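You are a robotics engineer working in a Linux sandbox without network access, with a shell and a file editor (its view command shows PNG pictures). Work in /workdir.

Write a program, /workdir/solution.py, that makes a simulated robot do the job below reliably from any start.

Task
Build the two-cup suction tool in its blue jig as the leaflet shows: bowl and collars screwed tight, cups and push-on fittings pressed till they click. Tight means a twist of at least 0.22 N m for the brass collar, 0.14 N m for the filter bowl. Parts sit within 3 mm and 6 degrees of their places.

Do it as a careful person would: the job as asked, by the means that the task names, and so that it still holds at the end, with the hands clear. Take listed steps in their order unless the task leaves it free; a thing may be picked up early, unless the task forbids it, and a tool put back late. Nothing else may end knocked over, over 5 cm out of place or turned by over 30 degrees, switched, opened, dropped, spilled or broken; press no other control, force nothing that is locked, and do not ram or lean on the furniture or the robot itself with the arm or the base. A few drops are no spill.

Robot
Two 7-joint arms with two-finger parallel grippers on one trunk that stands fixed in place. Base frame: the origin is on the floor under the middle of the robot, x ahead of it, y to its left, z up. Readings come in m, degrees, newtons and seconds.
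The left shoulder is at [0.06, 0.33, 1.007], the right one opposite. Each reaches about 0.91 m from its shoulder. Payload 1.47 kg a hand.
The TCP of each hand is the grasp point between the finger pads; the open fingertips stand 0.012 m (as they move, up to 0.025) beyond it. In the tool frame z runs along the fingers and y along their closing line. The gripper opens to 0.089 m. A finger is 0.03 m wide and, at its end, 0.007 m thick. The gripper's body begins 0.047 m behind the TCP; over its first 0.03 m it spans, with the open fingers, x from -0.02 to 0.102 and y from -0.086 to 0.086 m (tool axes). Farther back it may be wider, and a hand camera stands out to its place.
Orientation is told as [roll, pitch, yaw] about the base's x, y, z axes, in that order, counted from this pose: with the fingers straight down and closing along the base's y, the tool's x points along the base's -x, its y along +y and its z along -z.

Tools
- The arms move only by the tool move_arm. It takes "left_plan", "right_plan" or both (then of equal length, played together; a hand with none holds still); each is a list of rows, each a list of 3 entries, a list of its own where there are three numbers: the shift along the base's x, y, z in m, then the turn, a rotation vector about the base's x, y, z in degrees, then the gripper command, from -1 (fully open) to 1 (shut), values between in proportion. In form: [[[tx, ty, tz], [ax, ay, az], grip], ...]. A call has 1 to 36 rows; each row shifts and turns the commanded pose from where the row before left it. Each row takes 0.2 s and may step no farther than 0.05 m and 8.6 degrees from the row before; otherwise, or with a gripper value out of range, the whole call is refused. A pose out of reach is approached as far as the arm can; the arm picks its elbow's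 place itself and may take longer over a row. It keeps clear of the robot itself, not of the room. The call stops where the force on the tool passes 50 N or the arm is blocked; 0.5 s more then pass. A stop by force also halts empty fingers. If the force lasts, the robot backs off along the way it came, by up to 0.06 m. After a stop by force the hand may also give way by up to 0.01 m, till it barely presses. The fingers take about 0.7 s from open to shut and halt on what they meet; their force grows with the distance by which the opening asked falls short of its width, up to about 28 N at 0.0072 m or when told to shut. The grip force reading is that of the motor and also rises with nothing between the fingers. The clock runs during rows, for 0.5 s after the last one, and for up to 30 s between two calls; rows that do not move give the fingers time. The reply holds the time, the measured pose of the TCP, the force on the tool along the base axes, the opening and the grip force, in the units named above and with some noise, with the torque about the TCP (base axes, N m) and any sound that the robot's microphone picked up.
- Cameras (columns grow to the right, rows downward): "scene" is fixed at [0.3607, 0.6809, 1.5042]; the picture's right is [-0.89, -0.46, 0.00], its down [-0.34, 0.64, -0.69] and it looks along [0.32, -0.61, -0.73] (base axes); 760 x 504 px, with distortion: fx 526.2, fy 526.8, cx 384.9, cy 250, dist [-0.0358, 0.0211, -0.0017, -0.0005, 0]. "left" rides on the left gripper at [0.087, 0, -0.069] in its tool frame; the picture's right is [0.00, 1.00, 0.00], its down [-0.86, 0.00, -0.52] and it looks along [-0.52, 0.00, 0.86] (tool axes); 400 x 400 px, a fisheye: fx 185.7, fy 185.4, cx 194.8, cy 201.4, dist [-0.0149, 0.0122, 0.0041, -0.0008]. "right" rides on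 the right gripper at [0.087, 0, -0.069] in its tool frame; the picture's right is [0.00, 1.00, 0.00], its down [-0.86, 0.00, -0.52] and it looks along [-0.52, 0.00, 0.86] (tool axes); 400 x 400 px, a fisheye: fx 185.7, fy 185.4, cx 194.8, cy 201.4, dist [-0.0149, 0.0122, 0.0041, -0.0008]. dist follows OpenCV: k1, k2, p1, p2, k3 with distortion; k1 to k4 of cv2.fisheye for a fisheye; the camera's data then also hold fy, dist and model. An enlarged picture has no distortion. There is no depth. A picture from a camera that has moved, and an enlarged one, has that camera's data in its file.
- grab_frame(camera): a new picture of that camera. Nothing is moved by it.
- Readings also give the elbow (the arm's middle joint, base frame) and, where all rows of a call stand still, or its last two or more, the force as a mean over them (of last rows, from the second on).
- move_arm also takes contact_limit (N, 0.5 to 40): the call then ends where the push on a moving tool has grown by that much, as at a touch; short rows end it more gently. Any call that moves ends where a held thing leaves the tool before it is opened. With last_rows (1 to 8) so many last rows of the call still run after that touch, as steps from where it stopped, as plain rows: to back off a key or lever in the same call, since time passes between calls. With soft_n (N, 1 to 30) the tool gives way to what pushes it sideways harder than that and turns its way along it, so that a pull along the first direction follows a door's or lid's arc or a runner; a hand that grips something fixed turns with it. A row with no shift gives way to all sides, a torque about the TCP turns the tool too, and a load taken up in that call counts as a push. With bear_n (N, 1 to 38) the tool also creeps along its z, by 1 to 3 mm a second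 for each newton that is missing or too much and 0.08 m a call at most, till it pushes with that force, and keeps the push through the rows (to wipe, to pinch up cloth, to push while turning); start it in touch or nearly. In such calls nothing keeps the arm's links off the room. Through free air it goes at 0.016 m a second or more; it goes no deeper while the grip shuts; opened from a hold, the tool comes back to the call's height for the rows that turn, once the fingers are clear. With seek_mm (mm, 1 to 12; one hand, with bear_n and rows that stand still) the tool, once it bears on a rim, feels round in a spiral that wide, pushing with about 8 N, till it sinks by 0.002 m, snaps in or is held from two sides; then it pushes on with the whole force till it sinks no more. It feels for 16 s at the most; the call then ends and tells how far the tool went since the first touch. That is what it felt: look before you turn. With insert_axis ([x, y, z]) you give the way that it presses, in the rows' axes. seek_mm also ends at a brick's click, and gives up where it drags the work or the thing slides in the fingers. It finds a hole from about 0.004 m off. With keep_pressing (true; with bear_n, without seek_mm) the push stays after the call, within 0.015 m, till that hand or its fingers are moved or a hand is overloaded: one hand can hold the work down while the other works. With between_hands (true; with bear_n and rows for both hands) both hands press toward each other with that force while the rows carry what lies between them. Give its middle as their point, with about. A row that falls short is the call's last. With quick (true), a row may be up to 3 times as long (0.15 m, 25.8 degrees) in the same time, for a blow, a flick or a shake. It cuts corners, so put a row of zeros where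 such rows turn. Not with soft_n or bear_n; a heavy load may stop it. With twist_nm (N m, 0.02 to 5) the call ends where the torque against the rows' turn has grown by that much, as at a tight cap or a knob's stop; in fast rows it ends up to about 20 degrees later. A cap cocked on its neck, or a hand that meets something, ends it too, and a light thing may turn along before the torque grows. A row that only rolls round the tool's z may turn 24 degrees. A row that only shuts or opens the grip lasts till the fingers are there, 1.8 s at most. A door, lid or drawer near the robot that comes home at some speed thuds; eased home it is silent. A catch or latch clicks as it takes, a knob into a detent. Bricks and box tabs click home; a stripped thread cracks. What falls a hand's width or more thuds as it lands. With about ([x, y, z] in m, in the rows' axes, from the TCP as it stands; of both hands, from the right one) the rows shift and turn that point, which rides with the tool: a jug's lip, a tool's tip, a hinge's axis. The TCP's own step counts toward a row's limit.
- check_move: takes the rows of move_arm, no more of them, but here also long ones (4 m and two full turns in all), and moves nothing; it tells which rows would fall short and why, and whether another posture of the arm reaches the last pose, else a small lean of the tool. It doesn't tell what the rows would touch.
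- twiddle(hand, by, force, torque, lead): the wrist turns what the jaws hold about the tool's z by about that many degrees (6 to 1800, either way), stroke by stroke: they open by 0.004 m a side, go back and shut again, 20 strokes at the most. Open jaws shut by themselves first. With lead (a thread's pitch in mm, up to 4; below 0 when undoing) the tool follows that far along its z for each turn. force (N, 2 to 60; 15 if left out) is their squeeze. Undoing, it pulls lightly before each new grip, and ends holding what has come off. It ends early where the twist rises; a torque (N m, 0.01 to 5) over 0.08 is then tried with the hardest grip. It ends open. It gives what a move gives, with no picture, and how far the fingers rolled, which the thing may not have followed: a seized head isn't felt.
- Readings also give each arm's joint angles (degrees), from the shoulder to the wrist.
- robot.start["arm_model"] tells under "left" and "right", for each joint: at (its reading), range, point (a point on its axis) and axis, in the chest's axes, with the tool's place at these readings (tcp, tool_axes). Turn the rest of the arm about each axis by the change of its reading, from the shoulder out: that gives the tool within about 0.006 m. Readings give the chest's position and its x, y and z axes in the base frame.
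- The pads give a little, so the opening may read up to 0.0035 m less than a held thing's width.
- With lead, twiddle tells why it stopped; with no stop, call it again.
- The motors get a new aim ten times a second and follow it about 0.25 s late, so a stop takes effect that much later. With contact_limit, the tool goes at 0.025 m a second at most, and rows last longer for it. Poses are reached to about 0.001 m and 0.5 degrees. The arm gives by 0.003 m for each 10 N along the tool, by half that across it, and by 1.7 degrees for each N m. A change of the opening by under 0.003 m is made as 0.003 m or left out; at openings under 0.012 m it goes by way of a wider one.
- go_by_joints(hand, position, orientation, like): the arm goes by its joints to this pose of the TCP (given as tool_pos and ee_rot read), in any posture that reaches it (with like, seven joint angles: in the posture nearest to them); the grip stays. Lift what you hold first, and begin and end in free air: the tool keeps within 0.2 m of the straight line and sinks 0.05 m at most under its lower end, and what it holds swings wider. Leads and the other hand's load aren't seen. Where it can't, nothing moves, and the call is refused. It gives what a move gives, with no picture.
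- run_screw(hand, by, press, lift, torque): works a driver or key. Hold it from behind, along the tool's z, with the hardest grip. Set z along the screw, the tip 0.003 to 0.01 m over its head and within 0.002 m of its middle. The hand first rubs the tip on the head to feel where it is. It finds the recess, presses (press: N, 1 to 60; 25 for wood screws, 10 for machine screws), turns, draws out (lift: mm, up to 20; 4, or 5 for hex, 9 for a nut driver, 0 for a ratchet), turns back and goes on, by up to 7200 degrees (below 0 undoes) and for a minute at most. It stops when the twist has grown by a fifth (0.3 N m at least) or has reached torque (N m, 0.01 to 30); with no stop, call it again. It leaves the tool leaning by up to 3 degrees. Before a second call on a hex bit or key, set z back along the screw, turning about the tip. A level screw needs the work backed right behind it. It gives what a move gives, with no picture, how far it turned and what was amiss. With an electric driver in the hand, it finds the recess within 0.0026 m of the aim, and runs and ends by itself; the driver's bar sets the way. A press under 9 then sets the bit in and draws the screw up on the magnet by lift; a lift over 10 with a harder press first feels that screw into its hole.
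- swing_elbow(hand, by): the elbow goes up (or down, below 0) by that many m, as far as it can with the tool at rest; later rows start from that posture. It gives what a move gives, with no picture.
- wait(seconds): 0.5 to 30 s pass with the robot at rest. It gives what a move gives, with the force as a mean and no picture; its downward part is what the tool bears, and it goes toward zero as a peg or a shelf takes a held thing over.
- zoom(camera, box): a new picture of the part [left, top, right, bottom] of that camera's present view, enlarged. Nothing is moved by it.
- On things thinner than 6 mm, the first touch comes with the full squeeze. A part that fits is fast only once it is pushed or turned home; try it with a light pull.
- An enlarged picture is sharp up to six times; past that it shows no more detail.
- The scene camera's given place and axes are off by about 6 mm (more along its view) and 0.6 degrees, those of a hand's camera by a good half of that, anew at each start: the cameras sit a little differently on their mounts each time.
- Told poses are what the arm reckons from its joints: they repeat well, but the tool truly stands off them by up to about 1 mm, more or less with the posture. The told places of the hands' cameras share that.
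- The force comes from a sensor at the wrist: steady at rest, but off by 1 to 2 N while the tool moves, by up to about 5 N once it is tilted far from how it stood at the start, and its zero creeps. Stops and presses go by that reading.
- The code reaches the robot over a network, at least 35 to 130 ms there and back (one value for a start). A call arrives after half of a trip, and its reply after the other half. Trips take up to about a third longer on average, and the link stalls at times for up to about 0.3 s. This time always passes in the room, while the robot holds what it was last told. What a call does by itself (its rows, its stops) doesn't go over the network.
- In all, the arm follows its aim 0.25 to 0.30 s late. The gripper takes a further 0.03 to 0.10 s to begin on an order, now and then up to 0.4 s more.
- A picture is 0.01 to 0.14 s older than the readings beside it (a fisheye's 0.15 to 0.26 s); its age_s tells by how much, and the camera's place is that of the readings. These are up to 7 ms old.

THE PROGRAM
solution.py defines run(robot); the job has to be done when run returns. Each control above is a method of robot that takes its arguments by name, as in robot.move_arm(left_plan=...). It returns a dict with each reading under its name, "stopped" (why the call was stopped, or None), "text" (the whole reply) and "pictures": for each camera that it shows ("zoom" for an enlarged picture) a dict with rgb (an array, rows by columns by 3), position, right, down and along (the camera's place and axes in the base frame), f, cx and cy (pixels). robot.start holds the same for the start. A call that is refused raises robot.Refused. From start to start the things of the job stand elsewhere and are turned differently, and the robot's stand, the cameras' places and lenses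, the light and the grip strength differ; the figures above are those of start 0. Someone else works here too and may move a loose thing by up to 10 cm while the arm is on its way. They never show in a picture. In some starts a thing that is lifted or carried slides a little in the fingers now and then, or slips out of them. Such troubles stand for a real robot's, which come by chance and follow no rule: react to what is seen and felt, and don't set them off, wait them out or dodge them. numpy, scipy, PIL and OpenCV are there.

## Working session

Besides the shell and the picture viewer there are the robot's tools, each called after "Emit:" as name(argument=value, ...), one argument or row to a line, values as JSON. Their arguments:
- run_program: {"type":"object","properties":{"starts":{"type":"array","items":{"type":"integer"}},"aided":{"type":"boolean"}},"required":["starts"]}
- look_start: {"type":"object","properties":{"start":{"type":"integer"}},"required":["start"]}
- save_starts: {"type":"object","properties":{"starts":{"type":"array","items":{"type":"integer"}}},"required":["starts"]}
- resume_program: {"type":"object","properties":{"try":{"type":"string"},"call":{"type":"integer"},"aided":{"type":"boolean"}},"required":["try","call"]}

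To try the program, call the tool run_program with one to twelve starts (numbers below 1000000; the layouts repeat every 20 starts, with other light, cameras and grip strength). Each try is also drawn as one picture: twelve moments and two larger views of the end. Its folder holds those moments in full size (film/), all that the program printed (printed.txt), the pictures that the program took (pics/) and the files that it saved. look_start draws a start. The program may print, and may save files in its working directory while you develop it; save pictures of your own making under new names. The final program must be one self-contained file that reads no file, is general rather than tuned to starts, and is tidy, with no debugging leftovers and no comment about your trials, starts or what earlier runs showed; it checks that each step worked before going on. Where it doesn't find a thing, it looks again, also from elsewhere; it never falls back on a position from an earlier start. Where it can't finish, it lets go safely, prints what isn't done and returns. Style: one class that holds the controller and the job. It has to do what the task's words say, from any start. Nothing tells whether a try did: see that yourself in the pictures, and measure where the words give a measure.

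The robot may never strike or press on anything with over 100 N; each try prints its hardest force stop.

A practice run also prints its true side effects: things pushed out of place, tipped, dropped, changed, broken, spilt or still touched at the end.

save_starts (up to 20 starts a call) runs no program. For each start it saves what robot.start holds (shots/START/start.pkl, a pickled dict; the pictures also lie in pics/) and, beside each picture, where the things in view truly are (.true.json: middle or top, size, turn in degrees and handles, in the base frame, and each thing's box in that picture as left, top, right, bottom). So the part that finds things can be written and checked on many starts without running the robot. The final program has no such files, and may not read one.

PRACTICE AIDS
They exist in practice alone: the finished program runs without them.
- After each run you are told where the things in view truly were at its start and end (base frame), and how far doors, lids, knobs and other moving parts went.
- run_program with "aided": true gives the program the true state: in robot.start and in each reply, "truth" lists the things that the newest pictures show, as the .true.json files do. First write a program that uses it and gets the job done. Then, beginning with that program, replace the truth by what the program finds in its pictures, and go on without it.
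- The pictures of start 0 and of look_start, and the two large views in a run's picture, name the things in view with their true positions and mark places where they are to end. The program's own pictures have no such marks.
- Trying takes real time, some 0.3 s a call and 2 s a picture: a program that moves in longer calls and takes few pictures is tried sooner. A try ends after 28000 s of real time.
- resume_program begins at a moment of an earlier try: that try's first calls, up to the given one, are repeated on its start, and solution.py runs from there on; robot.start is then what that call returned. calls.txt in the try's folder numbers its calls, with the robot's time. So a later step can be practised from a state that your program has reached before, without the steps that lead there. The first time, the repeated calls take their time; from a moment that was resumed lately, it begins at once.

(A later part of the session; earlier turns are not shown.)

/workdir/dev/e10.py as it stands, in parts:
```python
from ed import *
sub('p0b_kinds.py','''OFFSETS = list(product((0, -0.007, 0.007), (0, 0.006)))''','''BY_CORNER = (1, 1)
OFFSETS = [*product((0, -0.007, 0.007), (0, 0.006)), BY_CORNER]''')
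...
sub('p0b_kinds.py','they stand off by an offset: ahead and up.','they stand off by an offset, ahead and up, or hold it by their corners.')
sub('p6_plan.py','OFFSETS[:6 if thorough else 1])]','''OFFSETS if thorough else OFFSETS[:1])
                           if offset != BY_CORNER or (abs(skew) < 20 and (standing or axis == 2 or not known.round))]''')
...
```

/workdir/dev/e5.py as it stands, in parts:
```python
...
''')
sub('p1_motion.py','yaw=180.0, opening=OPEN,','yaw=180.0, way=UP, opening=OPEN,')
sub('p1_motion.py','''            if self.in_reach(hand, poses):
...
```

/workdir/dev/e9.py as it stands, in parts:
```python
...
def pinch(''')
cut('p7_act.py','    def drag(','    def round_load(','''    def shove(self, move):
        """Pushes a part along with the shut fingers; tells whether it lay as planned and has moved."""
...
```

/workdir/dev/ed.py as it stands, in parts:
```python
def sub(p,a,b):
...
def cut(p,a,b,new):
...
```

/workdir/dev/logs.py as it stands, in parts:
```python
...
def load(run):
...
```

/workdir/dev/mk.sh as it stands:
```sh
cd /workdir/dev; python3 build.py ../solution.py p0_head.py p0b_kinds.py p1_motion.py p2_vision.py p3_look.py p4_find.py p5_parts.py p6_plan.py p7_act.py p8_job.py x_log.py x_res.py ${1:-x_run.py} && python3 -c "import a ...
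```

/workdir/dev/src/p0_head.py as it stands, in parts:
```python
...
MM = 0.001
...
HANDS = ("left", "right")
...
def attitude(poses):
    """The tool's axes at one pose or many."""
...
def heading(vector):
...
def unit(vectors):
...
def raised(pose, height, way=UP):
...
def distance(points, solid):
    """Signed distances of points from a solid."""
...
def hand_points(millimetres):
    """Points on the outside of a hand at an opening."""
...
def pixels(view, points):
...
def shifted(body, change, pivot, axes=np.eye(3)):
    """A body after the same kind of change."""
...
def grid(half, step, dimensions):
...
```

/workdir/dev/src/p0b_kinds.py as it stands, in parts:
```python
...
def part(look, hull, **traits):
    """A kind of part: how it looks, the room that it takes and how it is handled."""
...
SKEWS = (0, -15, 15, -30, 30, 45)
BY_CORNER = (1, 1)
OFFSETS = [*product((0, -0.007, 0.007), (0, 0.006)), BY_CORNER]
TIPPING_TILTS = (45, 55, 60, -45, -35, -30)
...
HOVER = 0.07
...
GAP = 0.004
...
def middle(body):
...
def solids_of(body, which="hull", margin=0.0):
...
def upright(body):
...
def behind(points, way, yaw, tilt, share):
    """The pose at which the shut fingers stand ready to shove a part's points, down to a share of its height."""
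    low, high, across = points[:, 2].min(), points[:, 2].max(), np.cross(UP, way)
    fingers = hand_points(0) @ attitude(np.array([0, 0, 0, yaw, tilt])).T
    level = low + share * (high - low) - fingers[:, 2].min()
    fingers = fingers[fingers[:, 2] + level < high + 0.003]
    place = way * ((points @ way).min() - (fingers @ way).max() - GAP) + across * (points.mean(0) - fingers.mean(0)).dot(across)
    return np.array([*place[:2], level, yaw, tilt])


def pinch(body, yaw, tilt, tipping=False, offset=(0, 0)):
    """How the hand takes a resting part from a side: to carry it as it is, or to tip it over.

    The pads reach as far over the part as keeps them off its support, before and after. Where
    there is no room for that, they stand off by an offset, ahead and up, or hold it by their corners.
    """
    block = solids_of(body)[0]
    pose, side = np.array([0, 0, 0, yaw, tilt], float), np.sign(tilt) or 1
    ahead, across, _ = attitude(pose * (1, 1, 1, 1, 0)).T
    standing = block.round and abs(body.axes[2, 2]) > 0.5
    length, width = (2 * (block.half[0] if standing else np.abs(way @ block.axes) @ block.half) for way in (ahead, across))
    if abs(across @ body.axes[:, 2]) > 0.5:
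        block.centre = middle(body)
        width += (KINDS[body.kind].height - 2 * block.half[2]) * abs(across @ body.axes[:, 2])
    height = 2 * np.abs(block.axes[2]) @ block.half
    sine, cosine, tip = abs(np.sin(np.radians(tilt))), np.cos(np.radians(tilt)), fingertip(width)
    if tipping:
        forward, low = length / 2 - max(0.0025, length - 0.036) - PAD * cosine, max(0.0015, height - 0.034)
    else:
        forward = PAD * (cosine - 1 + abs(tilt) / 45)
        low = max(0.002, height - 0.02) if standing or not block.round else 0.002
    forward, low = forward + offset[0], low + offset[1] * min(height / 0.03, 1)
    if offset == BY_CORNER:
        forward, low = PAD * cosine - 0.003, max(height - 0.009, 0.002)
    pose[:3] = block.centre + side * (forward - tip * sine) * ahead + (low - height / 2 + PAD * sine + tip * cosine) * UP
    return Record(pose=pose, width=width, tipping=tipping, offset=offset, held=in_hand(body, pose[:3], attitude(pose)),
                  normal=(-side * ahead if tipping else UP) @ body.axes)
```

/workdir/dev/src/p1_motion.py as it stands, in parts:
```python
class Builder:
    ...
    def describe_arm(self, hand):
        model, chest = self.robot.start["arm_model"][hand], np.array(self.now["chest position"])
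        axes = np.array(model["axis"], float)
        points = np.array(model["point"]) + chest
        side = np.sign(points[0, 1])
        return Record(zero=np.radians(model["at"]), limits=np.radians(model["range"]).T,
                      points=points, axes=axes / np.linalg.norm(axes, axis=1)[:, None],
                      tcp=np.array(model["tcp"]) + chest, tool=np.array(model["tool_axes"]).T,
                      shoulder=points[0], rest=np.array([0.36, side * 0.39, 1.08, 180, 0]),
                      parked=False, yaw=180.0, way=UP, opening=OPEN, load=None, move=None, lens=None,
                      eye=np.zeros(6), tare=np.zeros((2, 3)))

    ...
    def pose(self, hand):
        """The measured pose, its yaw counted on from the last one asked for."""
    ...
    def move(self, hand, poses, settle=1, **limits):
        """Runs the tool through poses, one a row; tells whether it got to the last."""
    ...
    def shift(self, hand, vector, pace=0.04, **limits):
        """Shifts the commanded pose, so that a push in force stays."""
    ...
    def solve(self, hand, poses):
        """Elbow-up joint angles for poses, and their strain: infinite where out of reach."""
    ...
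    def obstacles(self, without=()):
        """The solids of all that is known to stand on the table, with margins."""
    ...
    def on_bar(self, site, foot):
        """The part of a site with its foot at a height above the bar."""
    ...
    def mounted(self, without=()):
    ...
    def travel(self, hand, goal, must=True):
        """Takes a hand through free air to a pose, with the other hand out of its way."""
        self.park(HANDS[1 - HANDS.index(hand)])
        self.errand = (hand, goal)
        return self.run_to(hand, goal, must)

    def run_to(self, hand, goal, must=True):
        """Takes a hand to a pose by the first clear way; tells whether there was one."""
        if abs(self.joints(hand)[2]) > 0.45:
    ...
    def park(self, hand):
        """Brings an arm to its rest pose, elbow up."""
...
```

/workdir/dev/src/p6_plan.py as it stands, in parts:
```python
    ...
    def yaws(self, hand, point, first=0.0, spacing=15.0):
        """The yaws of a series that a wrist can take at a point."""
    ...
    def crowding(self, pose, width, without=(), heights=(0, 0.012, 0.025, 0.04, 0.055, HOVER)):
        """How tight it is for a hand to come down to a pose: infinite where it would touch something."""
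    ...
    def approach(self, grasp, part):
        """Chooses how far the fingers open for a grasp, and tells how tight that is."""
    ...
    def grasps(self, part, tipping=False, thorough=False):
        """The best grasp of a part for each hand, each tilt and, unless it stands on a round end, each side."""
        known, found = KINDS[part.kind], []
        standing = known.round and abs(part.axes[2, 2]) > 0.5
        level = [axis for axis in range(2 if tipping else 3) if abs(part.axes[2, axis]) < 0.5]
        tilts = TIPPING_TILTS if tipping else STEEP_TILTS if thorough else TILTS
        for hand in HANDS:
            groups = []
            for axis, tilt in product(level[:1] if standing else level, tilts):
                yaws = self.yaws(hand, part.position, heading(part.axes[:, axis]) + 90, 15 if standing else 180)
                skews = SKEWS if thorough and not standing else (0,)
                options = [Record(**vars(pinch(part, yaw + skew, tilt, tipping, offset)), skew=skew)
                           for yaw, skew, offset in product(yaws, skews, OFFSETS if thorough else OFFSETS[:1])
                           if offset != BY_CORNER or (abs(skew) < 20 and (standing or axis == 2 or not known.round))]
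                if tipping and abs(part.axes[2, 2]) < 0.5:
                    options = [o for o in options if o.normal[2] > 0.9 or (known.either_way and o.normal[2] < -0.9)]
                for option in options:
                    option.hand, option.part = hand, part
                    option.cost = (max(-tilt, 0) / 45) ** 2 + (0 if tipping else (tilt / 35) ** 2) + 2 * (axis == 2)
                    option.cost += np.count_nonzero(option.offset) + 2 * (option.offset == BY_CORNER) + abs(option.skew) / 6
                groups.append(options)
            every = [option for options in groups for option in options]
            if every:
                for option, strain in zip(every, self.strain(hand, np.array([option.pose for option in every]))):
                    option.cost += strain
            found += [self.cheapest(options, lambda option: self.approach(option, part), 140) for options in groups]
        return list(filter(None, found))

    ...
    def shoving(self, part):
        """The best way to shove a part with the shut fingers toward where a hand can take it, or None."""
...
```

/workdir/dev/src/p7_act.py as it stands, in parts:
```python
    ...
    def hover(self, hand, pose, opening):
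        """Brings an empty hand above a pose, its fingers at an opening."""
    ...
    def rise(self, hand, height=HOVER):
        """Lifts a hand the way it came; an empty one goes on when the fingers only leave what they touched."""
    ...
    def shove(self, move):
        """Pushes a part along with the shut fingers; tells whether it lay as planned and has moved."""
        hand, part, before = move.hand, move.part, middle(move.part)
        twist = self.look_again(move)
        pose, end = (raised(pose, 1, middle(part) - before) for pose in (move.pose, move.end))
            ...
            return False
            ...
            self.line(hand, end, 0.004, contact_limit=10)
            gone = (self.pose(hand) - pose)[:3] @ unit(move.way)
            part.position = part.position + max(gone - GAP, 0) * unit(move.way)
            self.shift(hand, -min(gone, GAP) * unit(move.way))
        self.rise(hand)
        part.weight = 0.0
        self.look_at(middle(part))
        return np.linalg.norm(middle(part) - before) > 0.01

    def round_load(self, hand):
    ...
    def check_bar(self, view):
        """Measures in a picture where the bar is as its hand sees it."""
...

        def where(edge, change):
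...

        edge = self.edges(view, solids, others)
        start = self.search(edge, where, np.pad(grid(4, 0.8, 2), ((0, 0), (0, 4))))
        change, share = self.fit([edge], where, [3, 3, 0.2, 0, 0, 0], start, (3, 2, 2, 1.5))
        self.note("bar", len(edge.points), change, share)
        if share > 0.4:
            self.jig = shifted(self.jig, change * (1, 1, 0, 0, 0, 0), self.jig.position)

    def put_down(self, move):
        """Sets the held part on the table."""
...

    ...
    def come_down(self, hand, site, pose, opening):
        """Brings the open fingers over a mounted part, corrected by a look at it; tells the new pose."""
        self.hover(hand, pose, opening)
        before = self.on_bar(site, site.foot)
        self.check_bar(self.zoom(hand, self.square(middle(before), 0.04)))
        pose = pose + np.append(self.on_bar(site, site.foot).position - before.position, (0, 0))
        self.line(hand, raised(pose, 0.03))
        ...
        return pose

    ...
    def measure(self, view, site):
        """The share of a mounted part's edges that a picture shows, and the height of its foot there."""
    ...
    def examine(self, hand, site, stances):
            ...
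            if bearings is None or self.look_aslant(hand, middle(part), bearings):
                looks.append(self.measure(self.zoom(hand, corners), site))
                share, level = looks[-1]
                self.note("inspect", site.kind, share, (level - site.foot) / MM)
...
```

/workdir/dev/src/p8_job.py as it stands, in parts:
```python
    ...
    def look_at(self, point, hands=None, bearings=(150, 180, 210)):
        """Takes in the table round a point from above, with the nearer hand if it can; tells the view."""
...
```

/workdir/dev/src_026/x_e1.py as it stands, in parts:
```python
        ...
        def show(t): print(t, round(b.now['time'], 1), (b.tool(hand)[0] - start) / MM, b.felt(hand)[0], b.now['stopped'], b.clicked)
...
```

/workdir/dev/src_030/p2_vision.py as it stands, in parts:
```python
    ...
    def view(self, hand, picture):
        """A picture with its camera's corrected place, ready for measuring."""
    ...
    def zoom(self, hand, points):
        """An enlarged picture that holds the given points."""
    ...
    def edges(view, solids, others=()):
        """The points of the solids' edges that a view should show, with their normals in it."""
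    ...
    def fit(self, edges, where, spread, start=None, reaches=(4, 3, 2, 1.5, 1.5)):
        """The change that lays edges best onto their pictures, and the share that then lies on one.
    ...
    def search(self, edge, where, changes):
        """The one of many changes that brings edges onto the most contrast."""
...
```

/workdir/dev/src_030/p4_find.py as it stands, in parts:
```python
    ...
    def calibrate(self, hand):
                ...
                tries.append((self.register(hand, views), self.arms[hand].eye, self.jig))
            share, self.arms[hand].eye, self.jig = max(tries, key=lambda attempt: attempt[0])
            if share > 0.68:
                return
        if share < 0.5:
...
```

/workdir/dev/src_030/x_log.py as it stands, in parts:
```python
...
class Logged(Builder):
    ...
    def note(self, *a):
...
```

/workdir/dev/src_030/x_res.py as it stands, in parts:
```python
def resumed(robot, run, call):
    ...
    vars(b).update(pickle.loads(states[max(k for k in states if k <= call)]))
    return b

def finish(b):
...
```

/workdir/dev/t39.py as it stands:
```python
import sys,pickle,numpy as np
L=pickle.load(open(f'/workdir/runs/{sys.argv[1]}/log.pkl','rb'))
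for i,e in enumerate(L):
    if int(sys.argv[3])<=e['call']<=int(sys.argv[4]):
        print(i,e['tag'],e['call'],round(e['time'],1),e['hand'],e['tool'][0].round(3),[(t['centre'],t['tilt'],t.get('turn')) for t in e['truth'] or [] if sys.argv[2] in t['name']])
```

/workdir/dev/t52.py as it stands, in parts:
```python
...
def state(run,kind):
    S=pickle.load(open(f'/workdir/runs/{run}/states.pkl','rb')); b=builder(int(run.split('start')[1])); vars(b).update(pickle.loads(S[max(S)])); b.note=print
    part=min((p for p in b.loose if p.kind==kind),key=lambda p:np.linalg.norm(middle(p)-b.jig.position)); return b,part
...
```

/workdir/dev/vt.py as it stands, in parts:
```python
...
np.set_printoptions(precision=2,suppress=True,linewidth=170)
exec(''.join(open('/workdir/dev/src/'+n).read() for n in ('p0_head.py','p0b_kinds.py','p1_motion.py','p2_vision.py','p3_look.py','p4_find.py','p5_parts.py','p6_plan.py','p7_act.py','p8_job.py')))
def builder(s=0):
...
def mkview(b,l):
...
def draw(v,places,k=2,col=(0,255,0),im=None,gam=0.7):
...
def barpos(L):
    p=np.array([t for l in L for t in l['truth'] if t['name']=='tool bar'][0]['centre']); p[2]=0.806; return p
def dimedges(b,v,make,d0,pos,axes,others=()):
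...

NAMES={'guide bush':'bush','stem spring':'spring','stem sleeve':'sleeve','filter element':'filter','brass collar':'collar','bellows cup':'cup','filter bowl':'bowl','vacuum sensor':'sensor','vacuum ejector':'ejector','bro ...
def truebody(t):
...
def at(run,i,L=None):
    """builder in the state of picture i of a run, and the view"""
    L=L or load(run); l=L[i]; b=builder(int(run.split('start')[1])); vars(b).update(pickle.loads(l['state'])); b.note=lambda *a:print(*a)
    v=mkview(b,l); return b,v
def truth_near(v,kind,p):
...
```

View /workdir/dev/m.png

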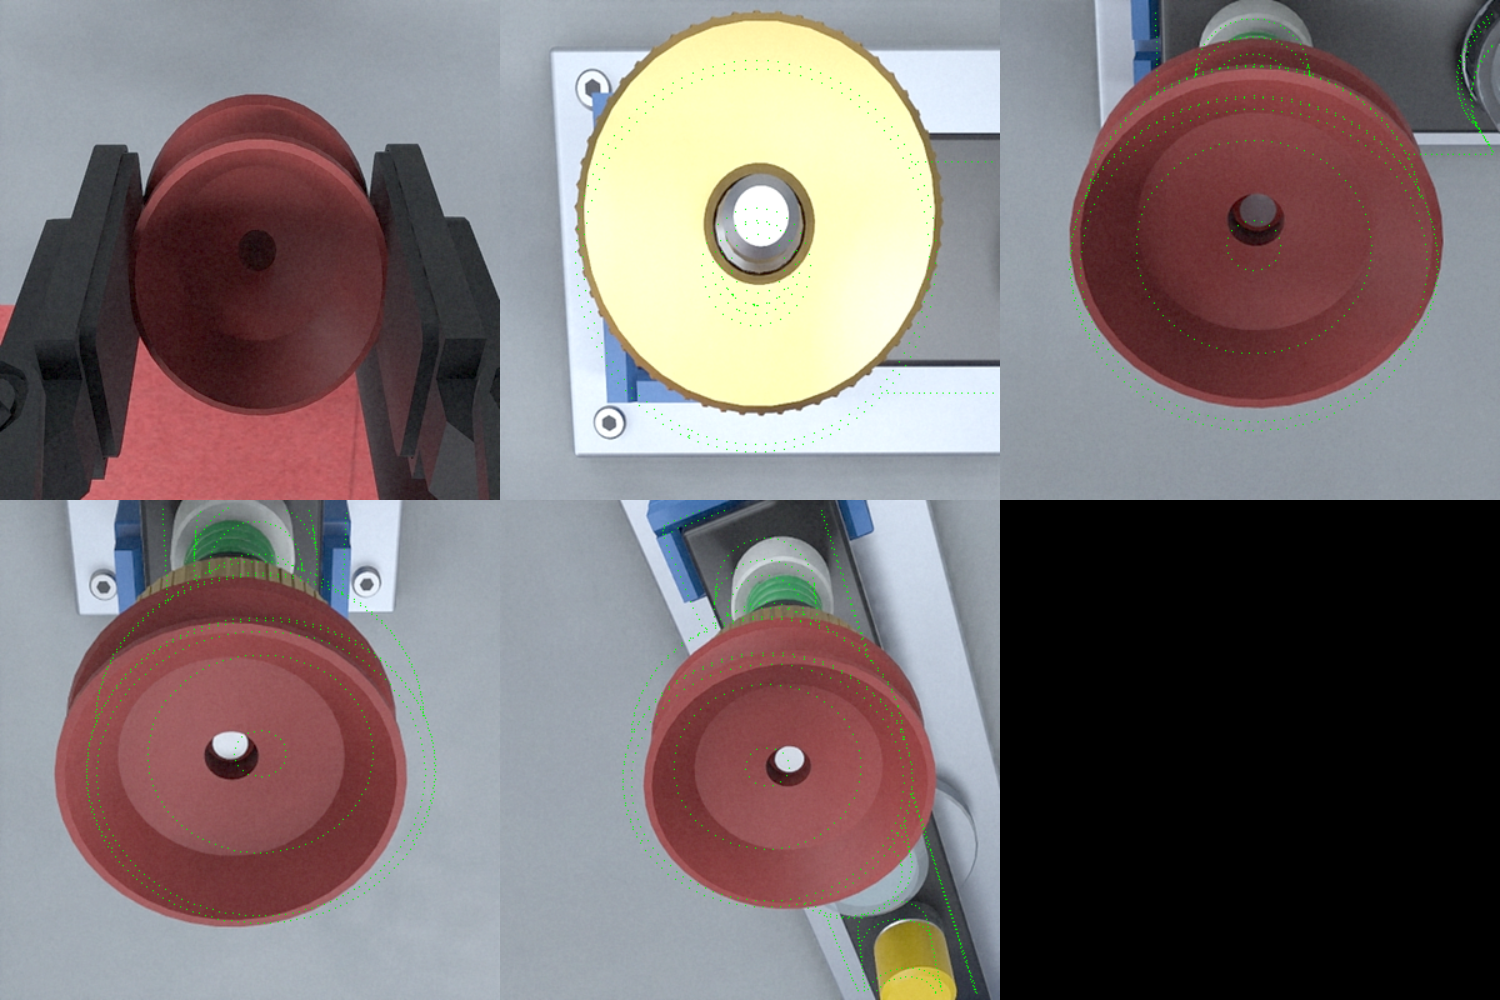

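```bash
cd /workdir/dev; OMP_NUM_THREADS=1 python3 t39.py 042_start62 bowl 70 100; OMP_NUM_THREADS=1 python3 - <<'E'
from vt import *
run='042_start62'; L=load(run)
I=[i for i,l in enumerate(L) if 75<=l['call']<=98]
ims=[]
for i in I[:3]:
    b,v=at(run,i,L)
    p=[p for p in b.loose if p.kind=='bowl'][0]
    print(middle(p),p.axes[:,2],b.jig.position,b.leaflet.position,heading(b.leaflet.axes[:,0]))
    e=b.edges(v,solids_of(p,'look'))
    ims.append(cv2.resize(draw(v,pixels(v,e.points),k=1),(500,500)))
show(ims,3)
S=pickle.load(open(f'/workdir/runs/{run}/states.pkl','rb')); b=builder(62); vars(b).update(pickle.loads(S[70])); b.note=print
p=[p for p in b.loose if p.kind=='bowl'][0]
for g in b.grasps(p,thorough=True): print(g.hand,g.pose,g.cost,g.offset,g.skew)
for g in b.grasps(p,True): print('tip',g.hand,g.pose,g.cost)
for o in b.loose: print(o.kind,middle(o).round(3).tolist(),upright(o))
E
```

```text
24 look_at 70 107.8 right [0.566 0.002 1.018] [([0.859, 0.288, 0.757], 91, None)]
25 look_again 77 138.2 left [0.89  0.341 0.841] [([0.859, 0.288, 0.757], 91, None)]
26 look_at 85 150.7 left [0.753 0.332 1.001] [([0.859, 0.288, 0.757], 91, None)]
27 look_again 89 169.4 left [0.89  0.342 0.841] [([0.859, 0.288, 0.757], 91, None)]
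28 look_at 97 181.6 left [0.754 0.332 1.   ] [([0.859, 0.288, 0.757], 91, None)]
[0.86 0.29 0.76] [ 0.66 -0.75  0.  ] [0.78 0.14 0.81] [0.87 0.02 0.74] -1.0
[0.85 0.26 0.76] [ 0.66 -0.75  0.  ] [0.78 0.14 0.81] [0.87 0.02 0.74] -1.0
[0.86 0.29 0.76] [ 0.66 -0.75  0.  ] [0.78 0.14 0.81] [0.87 0.02 0.74] -1.0
bowl [0.861, 0.288, 0.758] False
collar [0.678, 0.253, 0.746] True
sleeve [0.725, 0.431, 0.753] True
cup [0.642, 0.369, 0.752] True
filter [0.618, 0.265, 0.755] True
bush [0.64, 0.447, 0.748] True
spring [0.551, 0.319, 0.752] True
collar [0.619, 0.104, 0.746] True
silencer [0.676, 0.082, 0.749] False
sensor [0.689, 0.151, 0.752] False
spring [0.571, 0.161, 0.752] True
ejector [0.75, -0.12, 0.753] False
sleeve [0.809, -0.051, 0.753] True
bush [0.57, -0.146, 0.748] True
cup [0.654, -0.094, 0.752] True
```

View /workdir/dev/m.png

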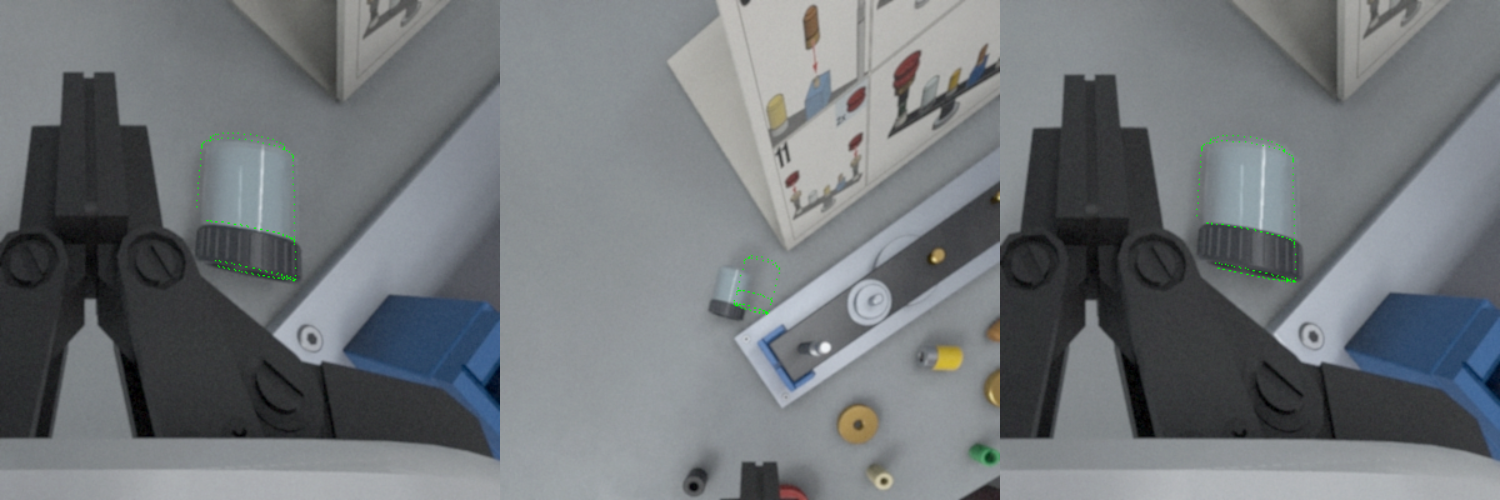

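```bash
cd /workdir/dev; cat > t56.py <<'E'
from vt import *
np.set_printoptions(precision=3)
def whynot(b,p,tilts=range(-40,75,5),skews=SKEWS,top=14):
    rows=[]
    obs=b.obstacles([p])
    level=[a for a in range(3) if abs(p.axes[2,a])<0.5]
    for hand in HANDS:
      for axis in level:
        for tilt in tilts:
            for yaw in b.yaws(hand,p.position,heading(p.axes[:,axis])+90,180):
              for skew in skews:
                for off in OFFSETS:
                    g=pinch(p,yaw+skew,tilt,False,off); rows.append((hand,axis,skew,off,g))
    out=[]
    for hand in HANDS:
        R=[r for r in rows if r[0]==hand]; P=np.array([r[4].pose for r in R])
        lo=b.solve(hand,P)[1]; hi=b.solve(hand,raised(P,HOVER+0.02))[1]
        for r,l,h in zip(R,lo,hi):
            g=r[4]; pts=hand_points(round((g.width+0.009)/MM)); W=g.pose[:3]+pts@attitude(g.pose).T
            if not np.isfinite(l): continue
            D=np.array([distance(W,o) for o in obs]); k,i=np.unravel_index(D.argmin(),D.shape)
            out.append((round(D.min()/MM,1),r[:4],g.pose[3:].round().tolist(),round(l,1),round(h,1),k,len(obs),(pts[i]/MM).round().tolist(),W[i].round(3).tolist(),round((W[:,2].min()-0.74)/MM,1),b.crowding(g.pose,g.width+.009,[p])))
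    print(len(rows),len(out))
    for o in sorted(out,key=lambda o:-o[0])[:top]: print(o)
if __name__=='__main__':
    run='042_start62'
    S=pickle.load(open(f'/workdir/runs/{run}/states.pkl','rb')); b=builder(62); vars(b).update(pickle.loads(S[70])); b.note=print
    p=[p for p in b.loose if p.kind=='bowl'][0]
    print(b.jig.position,b.leaflet.position)
    whynot(b,p)
E
OMP_NUM_THREADS=1 python3 t56.py | sed 's/np.float64//g; s/np.int64//g'; grep -E "move|TROUBLE" ../runs/028_start2/notes.txt | head -12; python3 - <<'E'
import json,glob
for s in (2,42):
    f=glob.glob(f'/workdir/shots/{s}/pics/*scene.true.json')[0]
    d=json.load(open(f)); d=d if isinstance(d,list) else d.get('things',d)
    print([t for t in d if 'bowl' in t['name'] or 'leaf' in t['name'] or 'jig' in t['name']])
E
```

```text
[0.78  0.141 0.806] [0.866 0.015 0.74 ]
6762 304
((4.8), ('left', 0, 15, (1, 1)), [326.0, -25.0], (3.9), (inf), (15), 45, [27.0, -52.0, -75.0], [0.786, 0.275, 0.85], (27.2), (1.0789603649353716))
((4.8), ('left', 0, 15, (1, 1)), [146.0, 25.0], (3.8), (4.8), (15), 45, [-27.0, 52.0, -75.0], [0.786, 0.275, 0.85], (27.2), (1.0789603649353579))
((4.8), ('left', 0, 15, (1, 1)), [146.0, 30.0], (0.6), (0.7), (15), 45, [-27.0, 52.0, -61.0], [0.786, 0.275, 0.833], (27.1), (1.0802737465150998))
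((3.8), ('left', 0, 45, (1, 1)), [176.0, 20.0], (5.5), (inf), (16), 45, [-35.0, 26.0, -122.0], [0.789, 0.266, 0.894], (27.8), (1.3970414479459698))
((0.6), ('left', 0, 15, (1, 1)), [326.0, -35.0], (0.4), (inf), (15), 45, [8.0, -60.0, -68.0], [0.787, 0.266, 0.845], (27.1), (10.712014179060247))
((0.6), ('left', 0, 15, (1, 1)), [146.0, 35.0], (0.3), (0.3), (15), 45, [-8.0, 60.0, -68.0], [0.787, 0.266, 0.845], (27.1), (10.712014179060247))
((0.1), ('left', 0, 15, (0, 0.006)), [326.0, -25.0], (3.6), (3.8), (0), 45, [27.0, -38.0, -47.0], [0.801, 0.282, 0.807], (9.2), inf)
((0.1), ('left', 0, 15, (0.007, 0.006)), [326.0, -25.0], (4.6), (5.3), (0), 45, [27.0, -52.0, -47.0], [0.799, 0.267, 0.807], (9.2), inf)
((0.1), ('left', 0, 15, (0, 0.006)), [146.0, 25.0], (3.5), (3.7), (0), 45, [-27.0, 38.0, -47.0], [0.801, 0.282, 0.807], (9.2), inf)
((0.1), ('left', 0, 15, (0.007, 0.006)), [146.0, 25.0], (4.5), (5.1), (0), 45, [-27.0, 52.0, -47.0], [0.799, 0.267, 0.807], (9.2), inf)
((-0.7), ('left', 0, 30, (0.007, 0.006)), [341.0, -25.0], (1.5), (inf), (15), 45, [35.0, -52.0, -95.0], [0.78, 0.26, 0.846], (9.5), inf)
((-0.7), ('left', 0, 30, (0.007, 0.006)), [161.0, 25.0], (1.1), (3.2), (15), 45, [-35.0, 52.0, -95.0], [0.78, 0.26, 0.846], (9.5), inf)
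((-0.8), ('left', 0, 0, (1, 1)), [131.0, 30.0], (4.8), (inf), (15), 45, [-8.0, 70.0, -52.0], [0.785, 0.268, 0.836], (26.8), inf)
((-1.0), ('left', 0, 30, (0, 0)), [341.0, -20.0], (5.4), (6.1), (15), 45, [35.0, -52.0, -109.0], [0.776, 0.262, 0.858], (3.5), inf)
70 112 move left bowl [  0.855   0.294   0.801 130.343  45.   ] [-0.01   0.054  0.   ] 5.335
87 149 move left bowl [  0.882   0.314   0.777 154.651  35.   ] [ 0.584  0.004  0.777 40.    35.   ] 11.794
91 155 move left bowl [  0.876   0.316   0.802 154.368  40.   ] [-0.061  0.051  0.   ] 5.252
105 181 move left filter [  0.613   0.267   0.779 180.     20.   ] [  0.779   0.2     0.854 195.     20.   ] 0.515
125 208 move left bowl [  0.884   0.333   0.771 161.385  40.   ] [ 0.588  0.01   0.771 60.    40.   ] 8.846
141 239 move left bowl [  0.579  -0.007   0.768 240.243  55.   ] [  0.591   0.015   0.777 240.    -35.   ] 2.264
159 273 move left bowl [  0.585   0.006   0.792 150.158  20.   ] [  0.777   0.2     0.866 195.     20.   ] 0.481
262 444 move left sensor [  0.682   0.14    0.768 234.343  55.   ] [  0.594   0.02    0.772 240.    -35.   ] 2.607
280 474 move left sensor [  0.585   0.006   0.785 150.504  20.   ] [  0.777   0.141   0.852 165.     20.   ] 0.395
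324 528 move right ejector [  0.751  -0.12    0.773 186.594  10.   ] [  0.63    0.007   0.773 120.     10.   ] 7.919
342 561 move right ejector [  0.62    0.      0.768 210.039  55.   ] [  0.578   0.019   0.771 300.    -35.   ] 3.259
358 594 move left ejector [  0.581   0.004   0.775 209.972  30.   ] [  0.775   0.081   0.843 180.09   30.   ] 1.364
[{'name': 'filter bowl', 'centre': [0.859, 0.288, 0.757], 'size': [0.035, 0.035, 0.044], 'yaw': -49.0, 'tilt': 91, 'foot_top_z': [0.74, 0.775], 'box': [394, 197, 418, 216]}]
[{'name': 'filter bowl', 'centre': [0.859, 0.288, 0.757], 'size': [0.035, 0.035, 0.044], 'yaw': -49.0, 'tilt': 91, 'foot_top_z': [0.74, 0.775], 'box': [217, 295, 242, 326]}]
```

```bash
cd /workdir/dev; cp -r src src_042; cat ed.py | head -20; python3 - <<'E'
from ed import *
sub('p0b_kinds.py',"OFFSETS = [*product((0, -0.007, 0.007), (0, 0.006)), BY_CORNER]","OFFSETS = [*product((0, -0.007, 0.007), (0, 0.55, 1)), BY_CORNER]")
sub('p0b_kinds.py',"""    forward, low = forward + offset[0], low + offset[1] * min(height / 0.03, 1)
""","""    highest = height / 2 - 0.004 if block.round and not standing else height - 0.007
    forward, low = forward + offset[0], low + offset[1] * (highest - low)
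""")
sub('p0b_kinds.py',"""    there is no room for that, they stand off by an offset, ahead and up, or hold it by their corners.
""","""    there is no room for that, they stand off (so far ahead, and a share of the way up to the
    shallowest grip) or hold it by their corners.
""")
sub('p0b_kinds.py',"""    place = way * ((points @ way).min() - (fingers @ way).max() - GAP) + across * (points.mean(0) - fingers.mean(0)).dot(across)
""","""    lead = fingers[fingers @ way > (fingers @ way).max() - 0.002].mean(0)
    place = way * ((points @ way).min() - (fingers @ way).max() - GAP) + across * ((points.mean(0) - lead) @ across)
""")
sub('p6_plan.py',"option.cost += np.count_nonzero(option.offset) + 2 * (option.offset == BY_CORNER) + abs(option.skew) / 6","option.cost += bool(option.offset[0]) + 2 * option.offset[1] + (option.offset == BY_CORNER) + abs(option.skew) / 6")
sub('p6_plan.py',"lambda option: self.approach(option, part), 140)","lambda option: self.approach(option, part), 200)")
sub('p7_act.py',"""            gone = (self.pose(hand) - pose)[:3] @ unit(move.way)
            part.position = part.position + max(gone - GAP, 0) * unit(move.way)
            self.shift(hand, -min(gone, GAP) * unit(move.way))
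        self.rise(hand)
        part.weight = 0.0
        self.look_at(middle(part))
        return np.linalg.norm(middle(part) - before) > 0.01
""","""            self.shift(hand, -min((self.pose(hand) - pose)[:3] @ unit(move.way), GAP) * unit(move.way))
        self.rise(hand)
        part.weight = 0.0
        self.look_at(before + move.way)
        return all(np.linalg.norm(middle(other) - before) > 0.01 for other in self.loose)
""")
# per-hand jig
sub('p1_motion.py',"eye=np.zeros(6), tare=np.zeros((2, 3)))","eye=np.zeros(6), jig=None, tare=np.zeros((2, 3)))")
sub('p1_motion.py','''        """Takes a hand through free air to a pose, with the other hand out of its way."""
        self.park(HANDS[1 - HANDS.index(hand)])
        self.errand = (hand, goal)
''','''        """Takes a hand through free air to a pose, with the other hand out of its way.

        From here on the jig stands where this hand last saw it: the arms differ by some millimetres.
        """
        self.park(HANDS[1 - HANDS.index(hand)])
        self.errand, self.jig = (hand, goal), getattr(self.arms[hand], "jig", None) or self.jig
''')
sub('p4_find.py',"""            share, self.arms[hand].eye, self.jig = max(tries, key=lambda attempt: attempt[0])
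""","""            share, self.arms[hand].eye, self.jig = max(tries, key=lambda attempt: attempt[0])
            self.arms[hand].jig = self.jig
""")
sub('p7_act.py',"""        start = self.search(edge, where, np.pad(grid(4, 0.8, 2), ((0, 0), (0, 4))))
        change, share = self.fit([edge], where, [3, 3, 0.2, 0, 0, 0], start, (3, 2, 2, 1.5))
        self.note("bar", len(edge.points), change, share)
        if share > 0.4:
            self.jig = shifted(self.jig, change * (1, 1, 0, 0, 0, 0), self.jig.position)
""","""        for span in (4, 8):
            start = self.search(edge, where, np.pad(grid(span, 0.8, 2), ((0, 0), (0, 4))))
            change, share = self.fit([edge], where, [3, 3, 0.2, 0, 0, 0], start, (3, 2, 2, 1.5))
            self.note("bar", len(edge.points), change, share)
            if share > 0.5:
                self.jig = self.arms[view.hand].jig = shifted(self.jig, change * (1, 1, 0, 0, 0, 0), self.jig.position)
                return
""")
sub('p7_act.py',"""        self.hover(hand, pose, opening)
        before = self.on_bar(site, site.foot)
""","""        before = self.on_bar(site, site.foot)
        self.hover(hand, pose, opening)
""")
sub('p7_act.py',"""                looks.append(self.measure(self.zoom(hand, corners), site))
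""","""                view = self.zoom(hand, corners)
                if bearings:
                    self.check_bar(view)
                looks.append(self.measure(view, site))
""")
E
cat ../runs/04*/notes.txt | grep -E " bar " | awk '{print $NF}' | sort -n | head -20 | tr '\n' ' '; cat t48.py t49.py | head -70
```

```text
def sub(p,a,b):
    p='/workdir/dev/src/'+p; s=open(p).read(); assert s.count(a)==1,(p,a,s.count(a)); open(p,'w').write(s.replace(a,b))
def cut(p,a,b,new):
    p='/workdir/dev/src/'+p; s=open(p).read(); i=s.index(a); j=s.index(b,i) if b else len(s); open(p,'w').write(s[:i]+new+s[j:])
0.349 0.353 0.429 0.614 0.63 0.643 0.652 0.66 0.665 0.669 0.671 0.672 0.673 0.683 0.687 0.693 0.695 0.699 0.7 0.701 from vt import *
from t43 import tell
def cases():
    for k in (3,4):
        for s,loose,steps,i in pickle.load(open(f'hard{k}.pkl','rb')):
            b=world(s); b.loose,b.steps=loose,steps; yield s,b,loose[i]
if __name__=='__main__':
  for n,(s,b,part) in enumerate(cases()):
    print(n,*tell(s,b,part),middle(part)[:2],'jigyaw',round(heading(b.jig.axes[:,0])),'reach',[round(float(np.linalg.norm((middle(part)-b.arms[h].shoulder)[:2])),2) for h in HANDS], 'leaf',round(float(b.gap(middle(part)[None,None],solids_of(b.leaflet),0.3)[0]),2))
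from t48 import *
for n,(s,b,part) in enumerate(cases()):
    if n%2!=int(sys.argv[1]): continue
    t=time.time(); out=[n,*tell(s,b,part)]
    for k in range(5):
        g=b.grasps(part,thorough=True); g=min(g,key=lambda g:g.cost) if g else None
        if g: out+=['GRASP',g.skew,g.offset==BY_CORNER,round(float(g.cost),1)]; break
        d=b.shoving(part) if len(sys.argv)>2 else None
        if not d: out+=['STUCK']; break
        part.position=part.position+d.way; out+=[(d.hand[0],*d.pose[3:].round().tolist(),*(d.way[:2]*100).round().tolist())]
    print(*out,round(time.time()-t),flush=True)
```

```bash
cd /workdir/dev; python3 - <<'E'
from ed import *
sub('p1_motion.py','getattr(self.arms[hand], "jig", None) or self.jig','self.arms[hand].jig or self.jig')
sub('x_res.py',"    return b\n","    for a in b.arms.values(): a.jig = getattr(a, 'jig', None)\n    return b\n")
s=open('vt.py').read()
s=s.replace("    v=mkview(b,l); return b,v","    for a in b.arms.values(): a.jig=getattr(a,'jig',None)\n    v=mkview(b,l); return b,v"); open('vt.py','w').write(s)
E
grep -E -A1 " bar .* 0\.[0-4][0-9]*$" ../runs/04*/notes.txt | cut -c1-140
cat > t57.py <<'E'
from vt import *
np.set_printoptions(precision=3)
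run='042_start62'
S=pickle.load(open(f'/workdir/runs/{run}/states.pkl','rb')); b=builder(62); vars(b).update(pickle.loads(S[70])); b.note=print
p=[p for p in b.loose if p.kind=='bowl'][0]
t=time.time()
for g in b.grasps(p,thorough=True): print(g.hand,g.pose,g.cost,g.offset,g.skew)
print(time.time()-t); t=time.time()
m=b.shoving(p); print(m.hand,m.pose,m.way,m.cost,time.time()-t)
E
OMP_NUM_THREADS=1 python3 t57.py; (OMP_NUM_THREADS=1 python3 t49.py 0 x > o0.txt &  OMP_NUM_THREADS=1 python3 t49.py 1 x > o1.txt; wait); sort -n o0.txt o1.txt | sed 's/np.float64//g' | cut -c1-200
```

```text
../runs/042_start60/notes.txt:430 700 bar 371 [1.097 1.749 0.027 0.    0.    0.   ] 0.429
../runs/042_start60/notes.txt-430 700 barerr [1.9 2.2]
--
../runs/042_start67/notes.txt:867 1477 bar 377 [4.083 0.72  0.039 0.    0.    0.   ] 0.353
../runs/042_start67/notes.txt-867 1477 barerr [-3.3  1.5]
--
../runs/042_start70/notes.txt:429 691 bar 358 [-0.035  2.25   0.017  0.     0.     0.   ] 0.349
../runs/042_start70/notes.txt-429 691 barerr [-0.7 -0.2]
left [  0.864   0.285   0.781 326.291 -25.   ] 13.09789203927006 (0.007, 1) 15
left [  0.864   0.285   0.781 146.291  25.   ] 12.45401794597004 (0.007, 1) 15
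left [  0.864   0.286   0.781 146.291  30.   ] 17.216428443961867 (0.007, 1) 15
2.1130924224853516
left [  0.863   0.247   0.793 120.     45.   ] [-0.023  0.087  0.   ] 15.526960957640203 10.534987688064575
0 18 sleeve [ 0.06 -0.07] 0.68 up GRASP 0 False 7.1 6
1 12 spring [ 0.1  -0.14] 0.73 -171 GRASP -30 False 14.3 2
2 7 cup [ 0.07 -0.03] 0.68 up GRASP 0 False 3.0 6
3 17 spring [0.07 0.01] 0.68 48 STUCK 9
4 15 bush [ 0.06 -0.09] 0.73 -90 STUCK 6
5 5 spring [0.06 0.04] 0.68 -90 GRASP 0 True 19.9 6
6 14 silencer [-0.06 -0.02] 0.63 -90 GRASP 15 True 9.5 15
7 9 sensor [0.06 0.12] 0.68 90 GRASP 15 False 9.1 6
8 2 filter [0.06 0.06] 0.78 -90 STUCK 5
9 18 filter [0.15 0.02] 0.68 152 GRASP 15 False 4.5 2
10 12 bush [0.06 0.01] 0.73 -90 GRASP -15 True 13.4 4
11 5 collar [ 0.07 -0.05] 0.68 up STUCK 14
12 18 spring [0.06 0.05] 0.68 90 GRASP 0 True 11.2 7
13 12 spring [ 0.1  -0.12] 0.73 up GRASP 0 False 6.4 2
14 7 bush [0.07 0.04] 0.68 -61 GRASP -15 False 7.8 5
15 12 silencer [ 0.06 -0.06] 0.73 up STUCK 7
16 5 sleeve [ 0.06 -0.05] 0.68 up GRASP 0 False 8.3 6
17 12 ejector [ 0.07 -0.09] 0.73 up ('l', 165.0, 25.0, -1.0, -2.0) STUCK 31
18 0 sleeve [0.06 0.07] 0.68 90 GRASP 0 True 7.4 7
19 15 spring [0.06 0.02] 0.73 90 STUCK 7
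20 12 collar [ 0.07 -0.01] 0.73 up STUCK 7
21 1 filter [0.06 0.01] 0.68 up GRASP 0 False 4.3 6
22 10 spring [0.06 0.05] 0.68 90 GRASP 0 True 11.2 7
23 11 bush [0.06 0.12] 0.68 90 GRASP 0 True 7.0 5
24 15 filter [0.06 0.14] 0.73 up GRASP 0 True 6.8 5
25 17 bush [0.06 0.05] 0.68 -85 GRASP 0 True 13.2 6
26 2 collar [0.15 0.16] 0.78 up GRASP 0 False 7.7 2
27 12 collar [0.09 0.02] 0.73 up GRASP 0 False 17.5 3
28 12 silencer [0.06 0.05] 0.73 90 STUCK 9
29 11 cup [ 0.07 -0.13] 0.68 up ('r', 262.0, 70.0, 4.0, 4.0) GRASP 0 False 1.7 32
30 9 cup [ 0.07 -0.05] 0.68 up GRASP 0 False 7.6 5
31 18 cup [ 0.07 -0.15] 0.68 up ('r', 255.0, 40.0, 5.0, 1.0) GRASP 0 False 0.9 27
32 5 sleeve [ 0.09 -0.13] 0.68 95 GRASP 15 False 5.7 4
33 7 spring [ 0.06 -0.08] 0.68 -90 GRASP 0 True 12.5 6
34 15 silencer [0.06 0.  ] 0.73 90 STUCK 7
35 12 bush [0.08 0.  ] 0.73 -164 GRASP 0 False 16.8 3
36 11 collar [ 0.07 -0.12] 0.68 up STUCK 19
37 4 spring [0.08 0.06] 0.68 -164 GRASP -15 True 11.6 5
38 10 collar [ 0.07 -0.06] 0.68 up GRASP 0 False 15.8 5
39 2 filter [0.07 0.11] 0.78 up STUCK 4
40 12 sleeve [ 0.06 -0.18] 0.73 2 GRASP -15 False 8.1 3
```

```bash
cd /workdir/dev; OMP_NUM_THREADS=1 python3 - <<'E'
from vt import *
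ims=[]
for run,c in (('042_start60',430),('042_start70',429),('042_start67',867)):
    L=load(run); i=[i for i,l in enumerate(L) if l['call']==c][0]
    b,v=at(run,i,L)
    for k in range(2):
        solids=solids_of(b.jig,'look')+[s for p in b.mounted() for s in solids_of(p,'look')]
        e=b.edges(v,solids)
        ims.append(cv2.resize(draw(v,pixels(v,e.points),k=1),(500,500)))
        if k==0: b.check_bar(v)
    print([(t['name'],t['centre'],t.get('yaw')) for t in v.log['truth'] if t['name'] in('vacuum ejector','tool bar')], b.jig.position.round(4).tolist())
show(ims[0::2]+ims[1::2],3)
E
awk '$1>=420 && $1<=470' ../runs/042_start70/notes.txt | grep -v bear
```

```text
bar 371 [1.1  1.75 0.03 0.   0.   0.  ] 0.42857142857142855
bar 371 [1.1  1.75 0.03 0.   0.   0.  ] 0.42857142857142855
[('vacuum ejector', [0.68, 0.03, 0.824], -90.0), ('tool bar', [0.68, 0.09, 0.825], -90.0)] [0.6808, 0.0904, 0.806]
bar 358 [-0.03  2.25  0.02  0.    0.    0.  ] 0.34916201117318435
bar 358 [-0.03  2.25  0.02  0.    0.    0.  ] 0.34916201117318435
[('vacuum ejector', [0.68, 0.031, 0.824], -89.0), ('tool bar', [0.68, 0.091, 0.825], -90.0)] [0.6793, 0.0908, 0.806]
bar 377 [4.08 0.72 0.04 0.   0.   0.  ] 0.35278514588859416
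bar 377 [ 4.56 -0.3  -0.12  0.    0.    0.  ] 0.946949602122016
[('vacuum ejector', [0.68, 0.03, 0.824], 90.0), ('tool bar', [0.68, 0.09, 0.825], -90.0)] [0.6813, 0.0912, 0.806]
427 691 sight [-0.075  0.     0.   ]
428 691 slide [-3  0  2  0  0  0] 1.0
428 691 load bush [0.11  0.008 0.202 0.    0.268 0.   ] 0.491
428 691 inhand 64 [-0.3  0.6 -0.1] 0
429 691 bar 358 [-0.035  2.25   0.017  0.     0.     0.   ] 0.349
429 691 barerr [-0.7 -0.2]
438 705 sink True -2.073 [ 0.   0.3 -0.3]
441 708 inspect bush 0.86 0.37
441 708 advance bush 8
441 708 advance spring 8
441 708 move right spring [  0.679  -0.169   0.771 195.     10.   ] [  0.679  -0.034   0.853 195.     10.   ] 1.863
449 723 TROUBLE the fingers did not close on the spring
450 725 advance spring 7
450 725 HUNT spring [ 0.68  -0.168  0.752]
453 728 HUNTED True [([0.679, 0.522, 0.752], 0), ([0.644, -0.206, 0.752], 0)]
453 728 advance spring 8
453 728 move right spring [  0.643  -0.204   0.771 165.     10.   ] [  0.679  -0.034   0.853 165.     10.   ] 1.892
463 749 sight [-0.075  0.     0.   ]
464 749 slide [1 0 0 0 0 0] 1.0
464 749 load spring [ 0.13   0.057 -0.175  0.    -0.292  0.   ] 0.618
464 749 inhand 70 [0.7 0.5 0.1] 0
465 749 bar 502 [-0.108  1.122 -0.206  0.     0.     0.   ] 0.843
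465 749 barerr [-0.9  0.9]
```

View /workdir/dev/m.png

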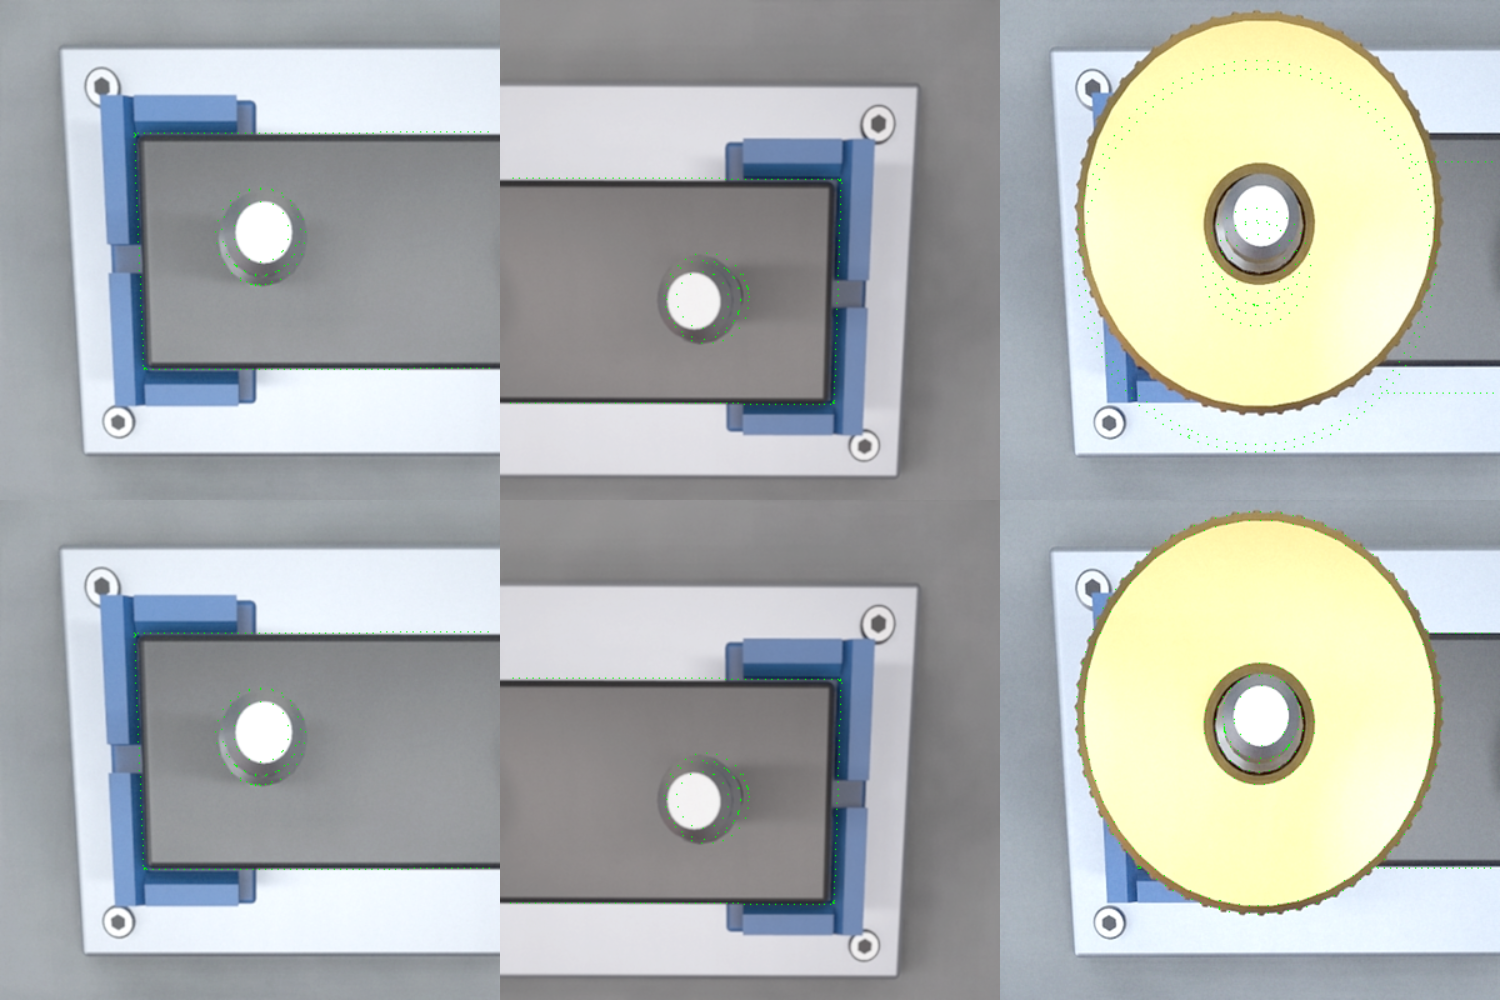

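```bash
cd /workdir/dev; python3 - <<'E'
from ed import *
cut('p7_act.py',"        for span in (4, 8):","    def put_down","""        starts = [self.search(edge, where, np.pad(grid(span, 0.8, 2), ((0, 0), (0, 4)))) for span in (0, 1.6, 4, 8)]
        change, share = max((self.fit([edge], where, [3, 3, 0.2, 0, 0, 0], start, (3, 2, 2, 1.5))
                             for start in np.unique(starts, axis=0)), key=lambda fitted: fitted[1])
        self.note("bar", len(edge.points), change, share)
        if share > 0.5:
            self.jig = self.arms[view.hand].jig = shifted(self.jig, change * (1, 1, 0, 0, 0, 0), self.jig.position)

""")
E
OMP_NUM_THREADS=1 python3 - <<'E'
from vt import *
for run,c in (('042_start60',430),('042_start70',429),('042_start67',867)):
    L=load(run); i=[i for i,l in enumerate(L) if l['call']==c][0]
    b,v=at(run,i,L); t=time.time(); b.check_bar(v); print(time.time()-t)
E
sh mk.sh; cat mk.sh
```

```text
bar 371 [-0.17 -0.27 -0.27  0.    0.    0.  ] 0.5013477088948787
0.11386656761169434
bar 358 [-0.07  0.96 -0.06  0.    0.    0.  ] 0.5335195530726257
0.1097264289855957
bar 377 [ 4.56 -0.3  -0.12  0.    0.    0.  ] 0.946949602122016
0.17626357078552246
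2176 ../solution.py
cd /workdir/dev; python3 build.py ../solution.py p0_head.py p0b_kinds.py p1_motion.py p2_vision.py p3_look.py p4_find.py p5_parts.py p6_plan.py p7_act.py p8_job.py x_log.py x_res.py ${1:-x_run.py} && python3 -c "import ast;ast.parse(open('/workdir/solution.py').read())" && wc -l ../solution.py
```

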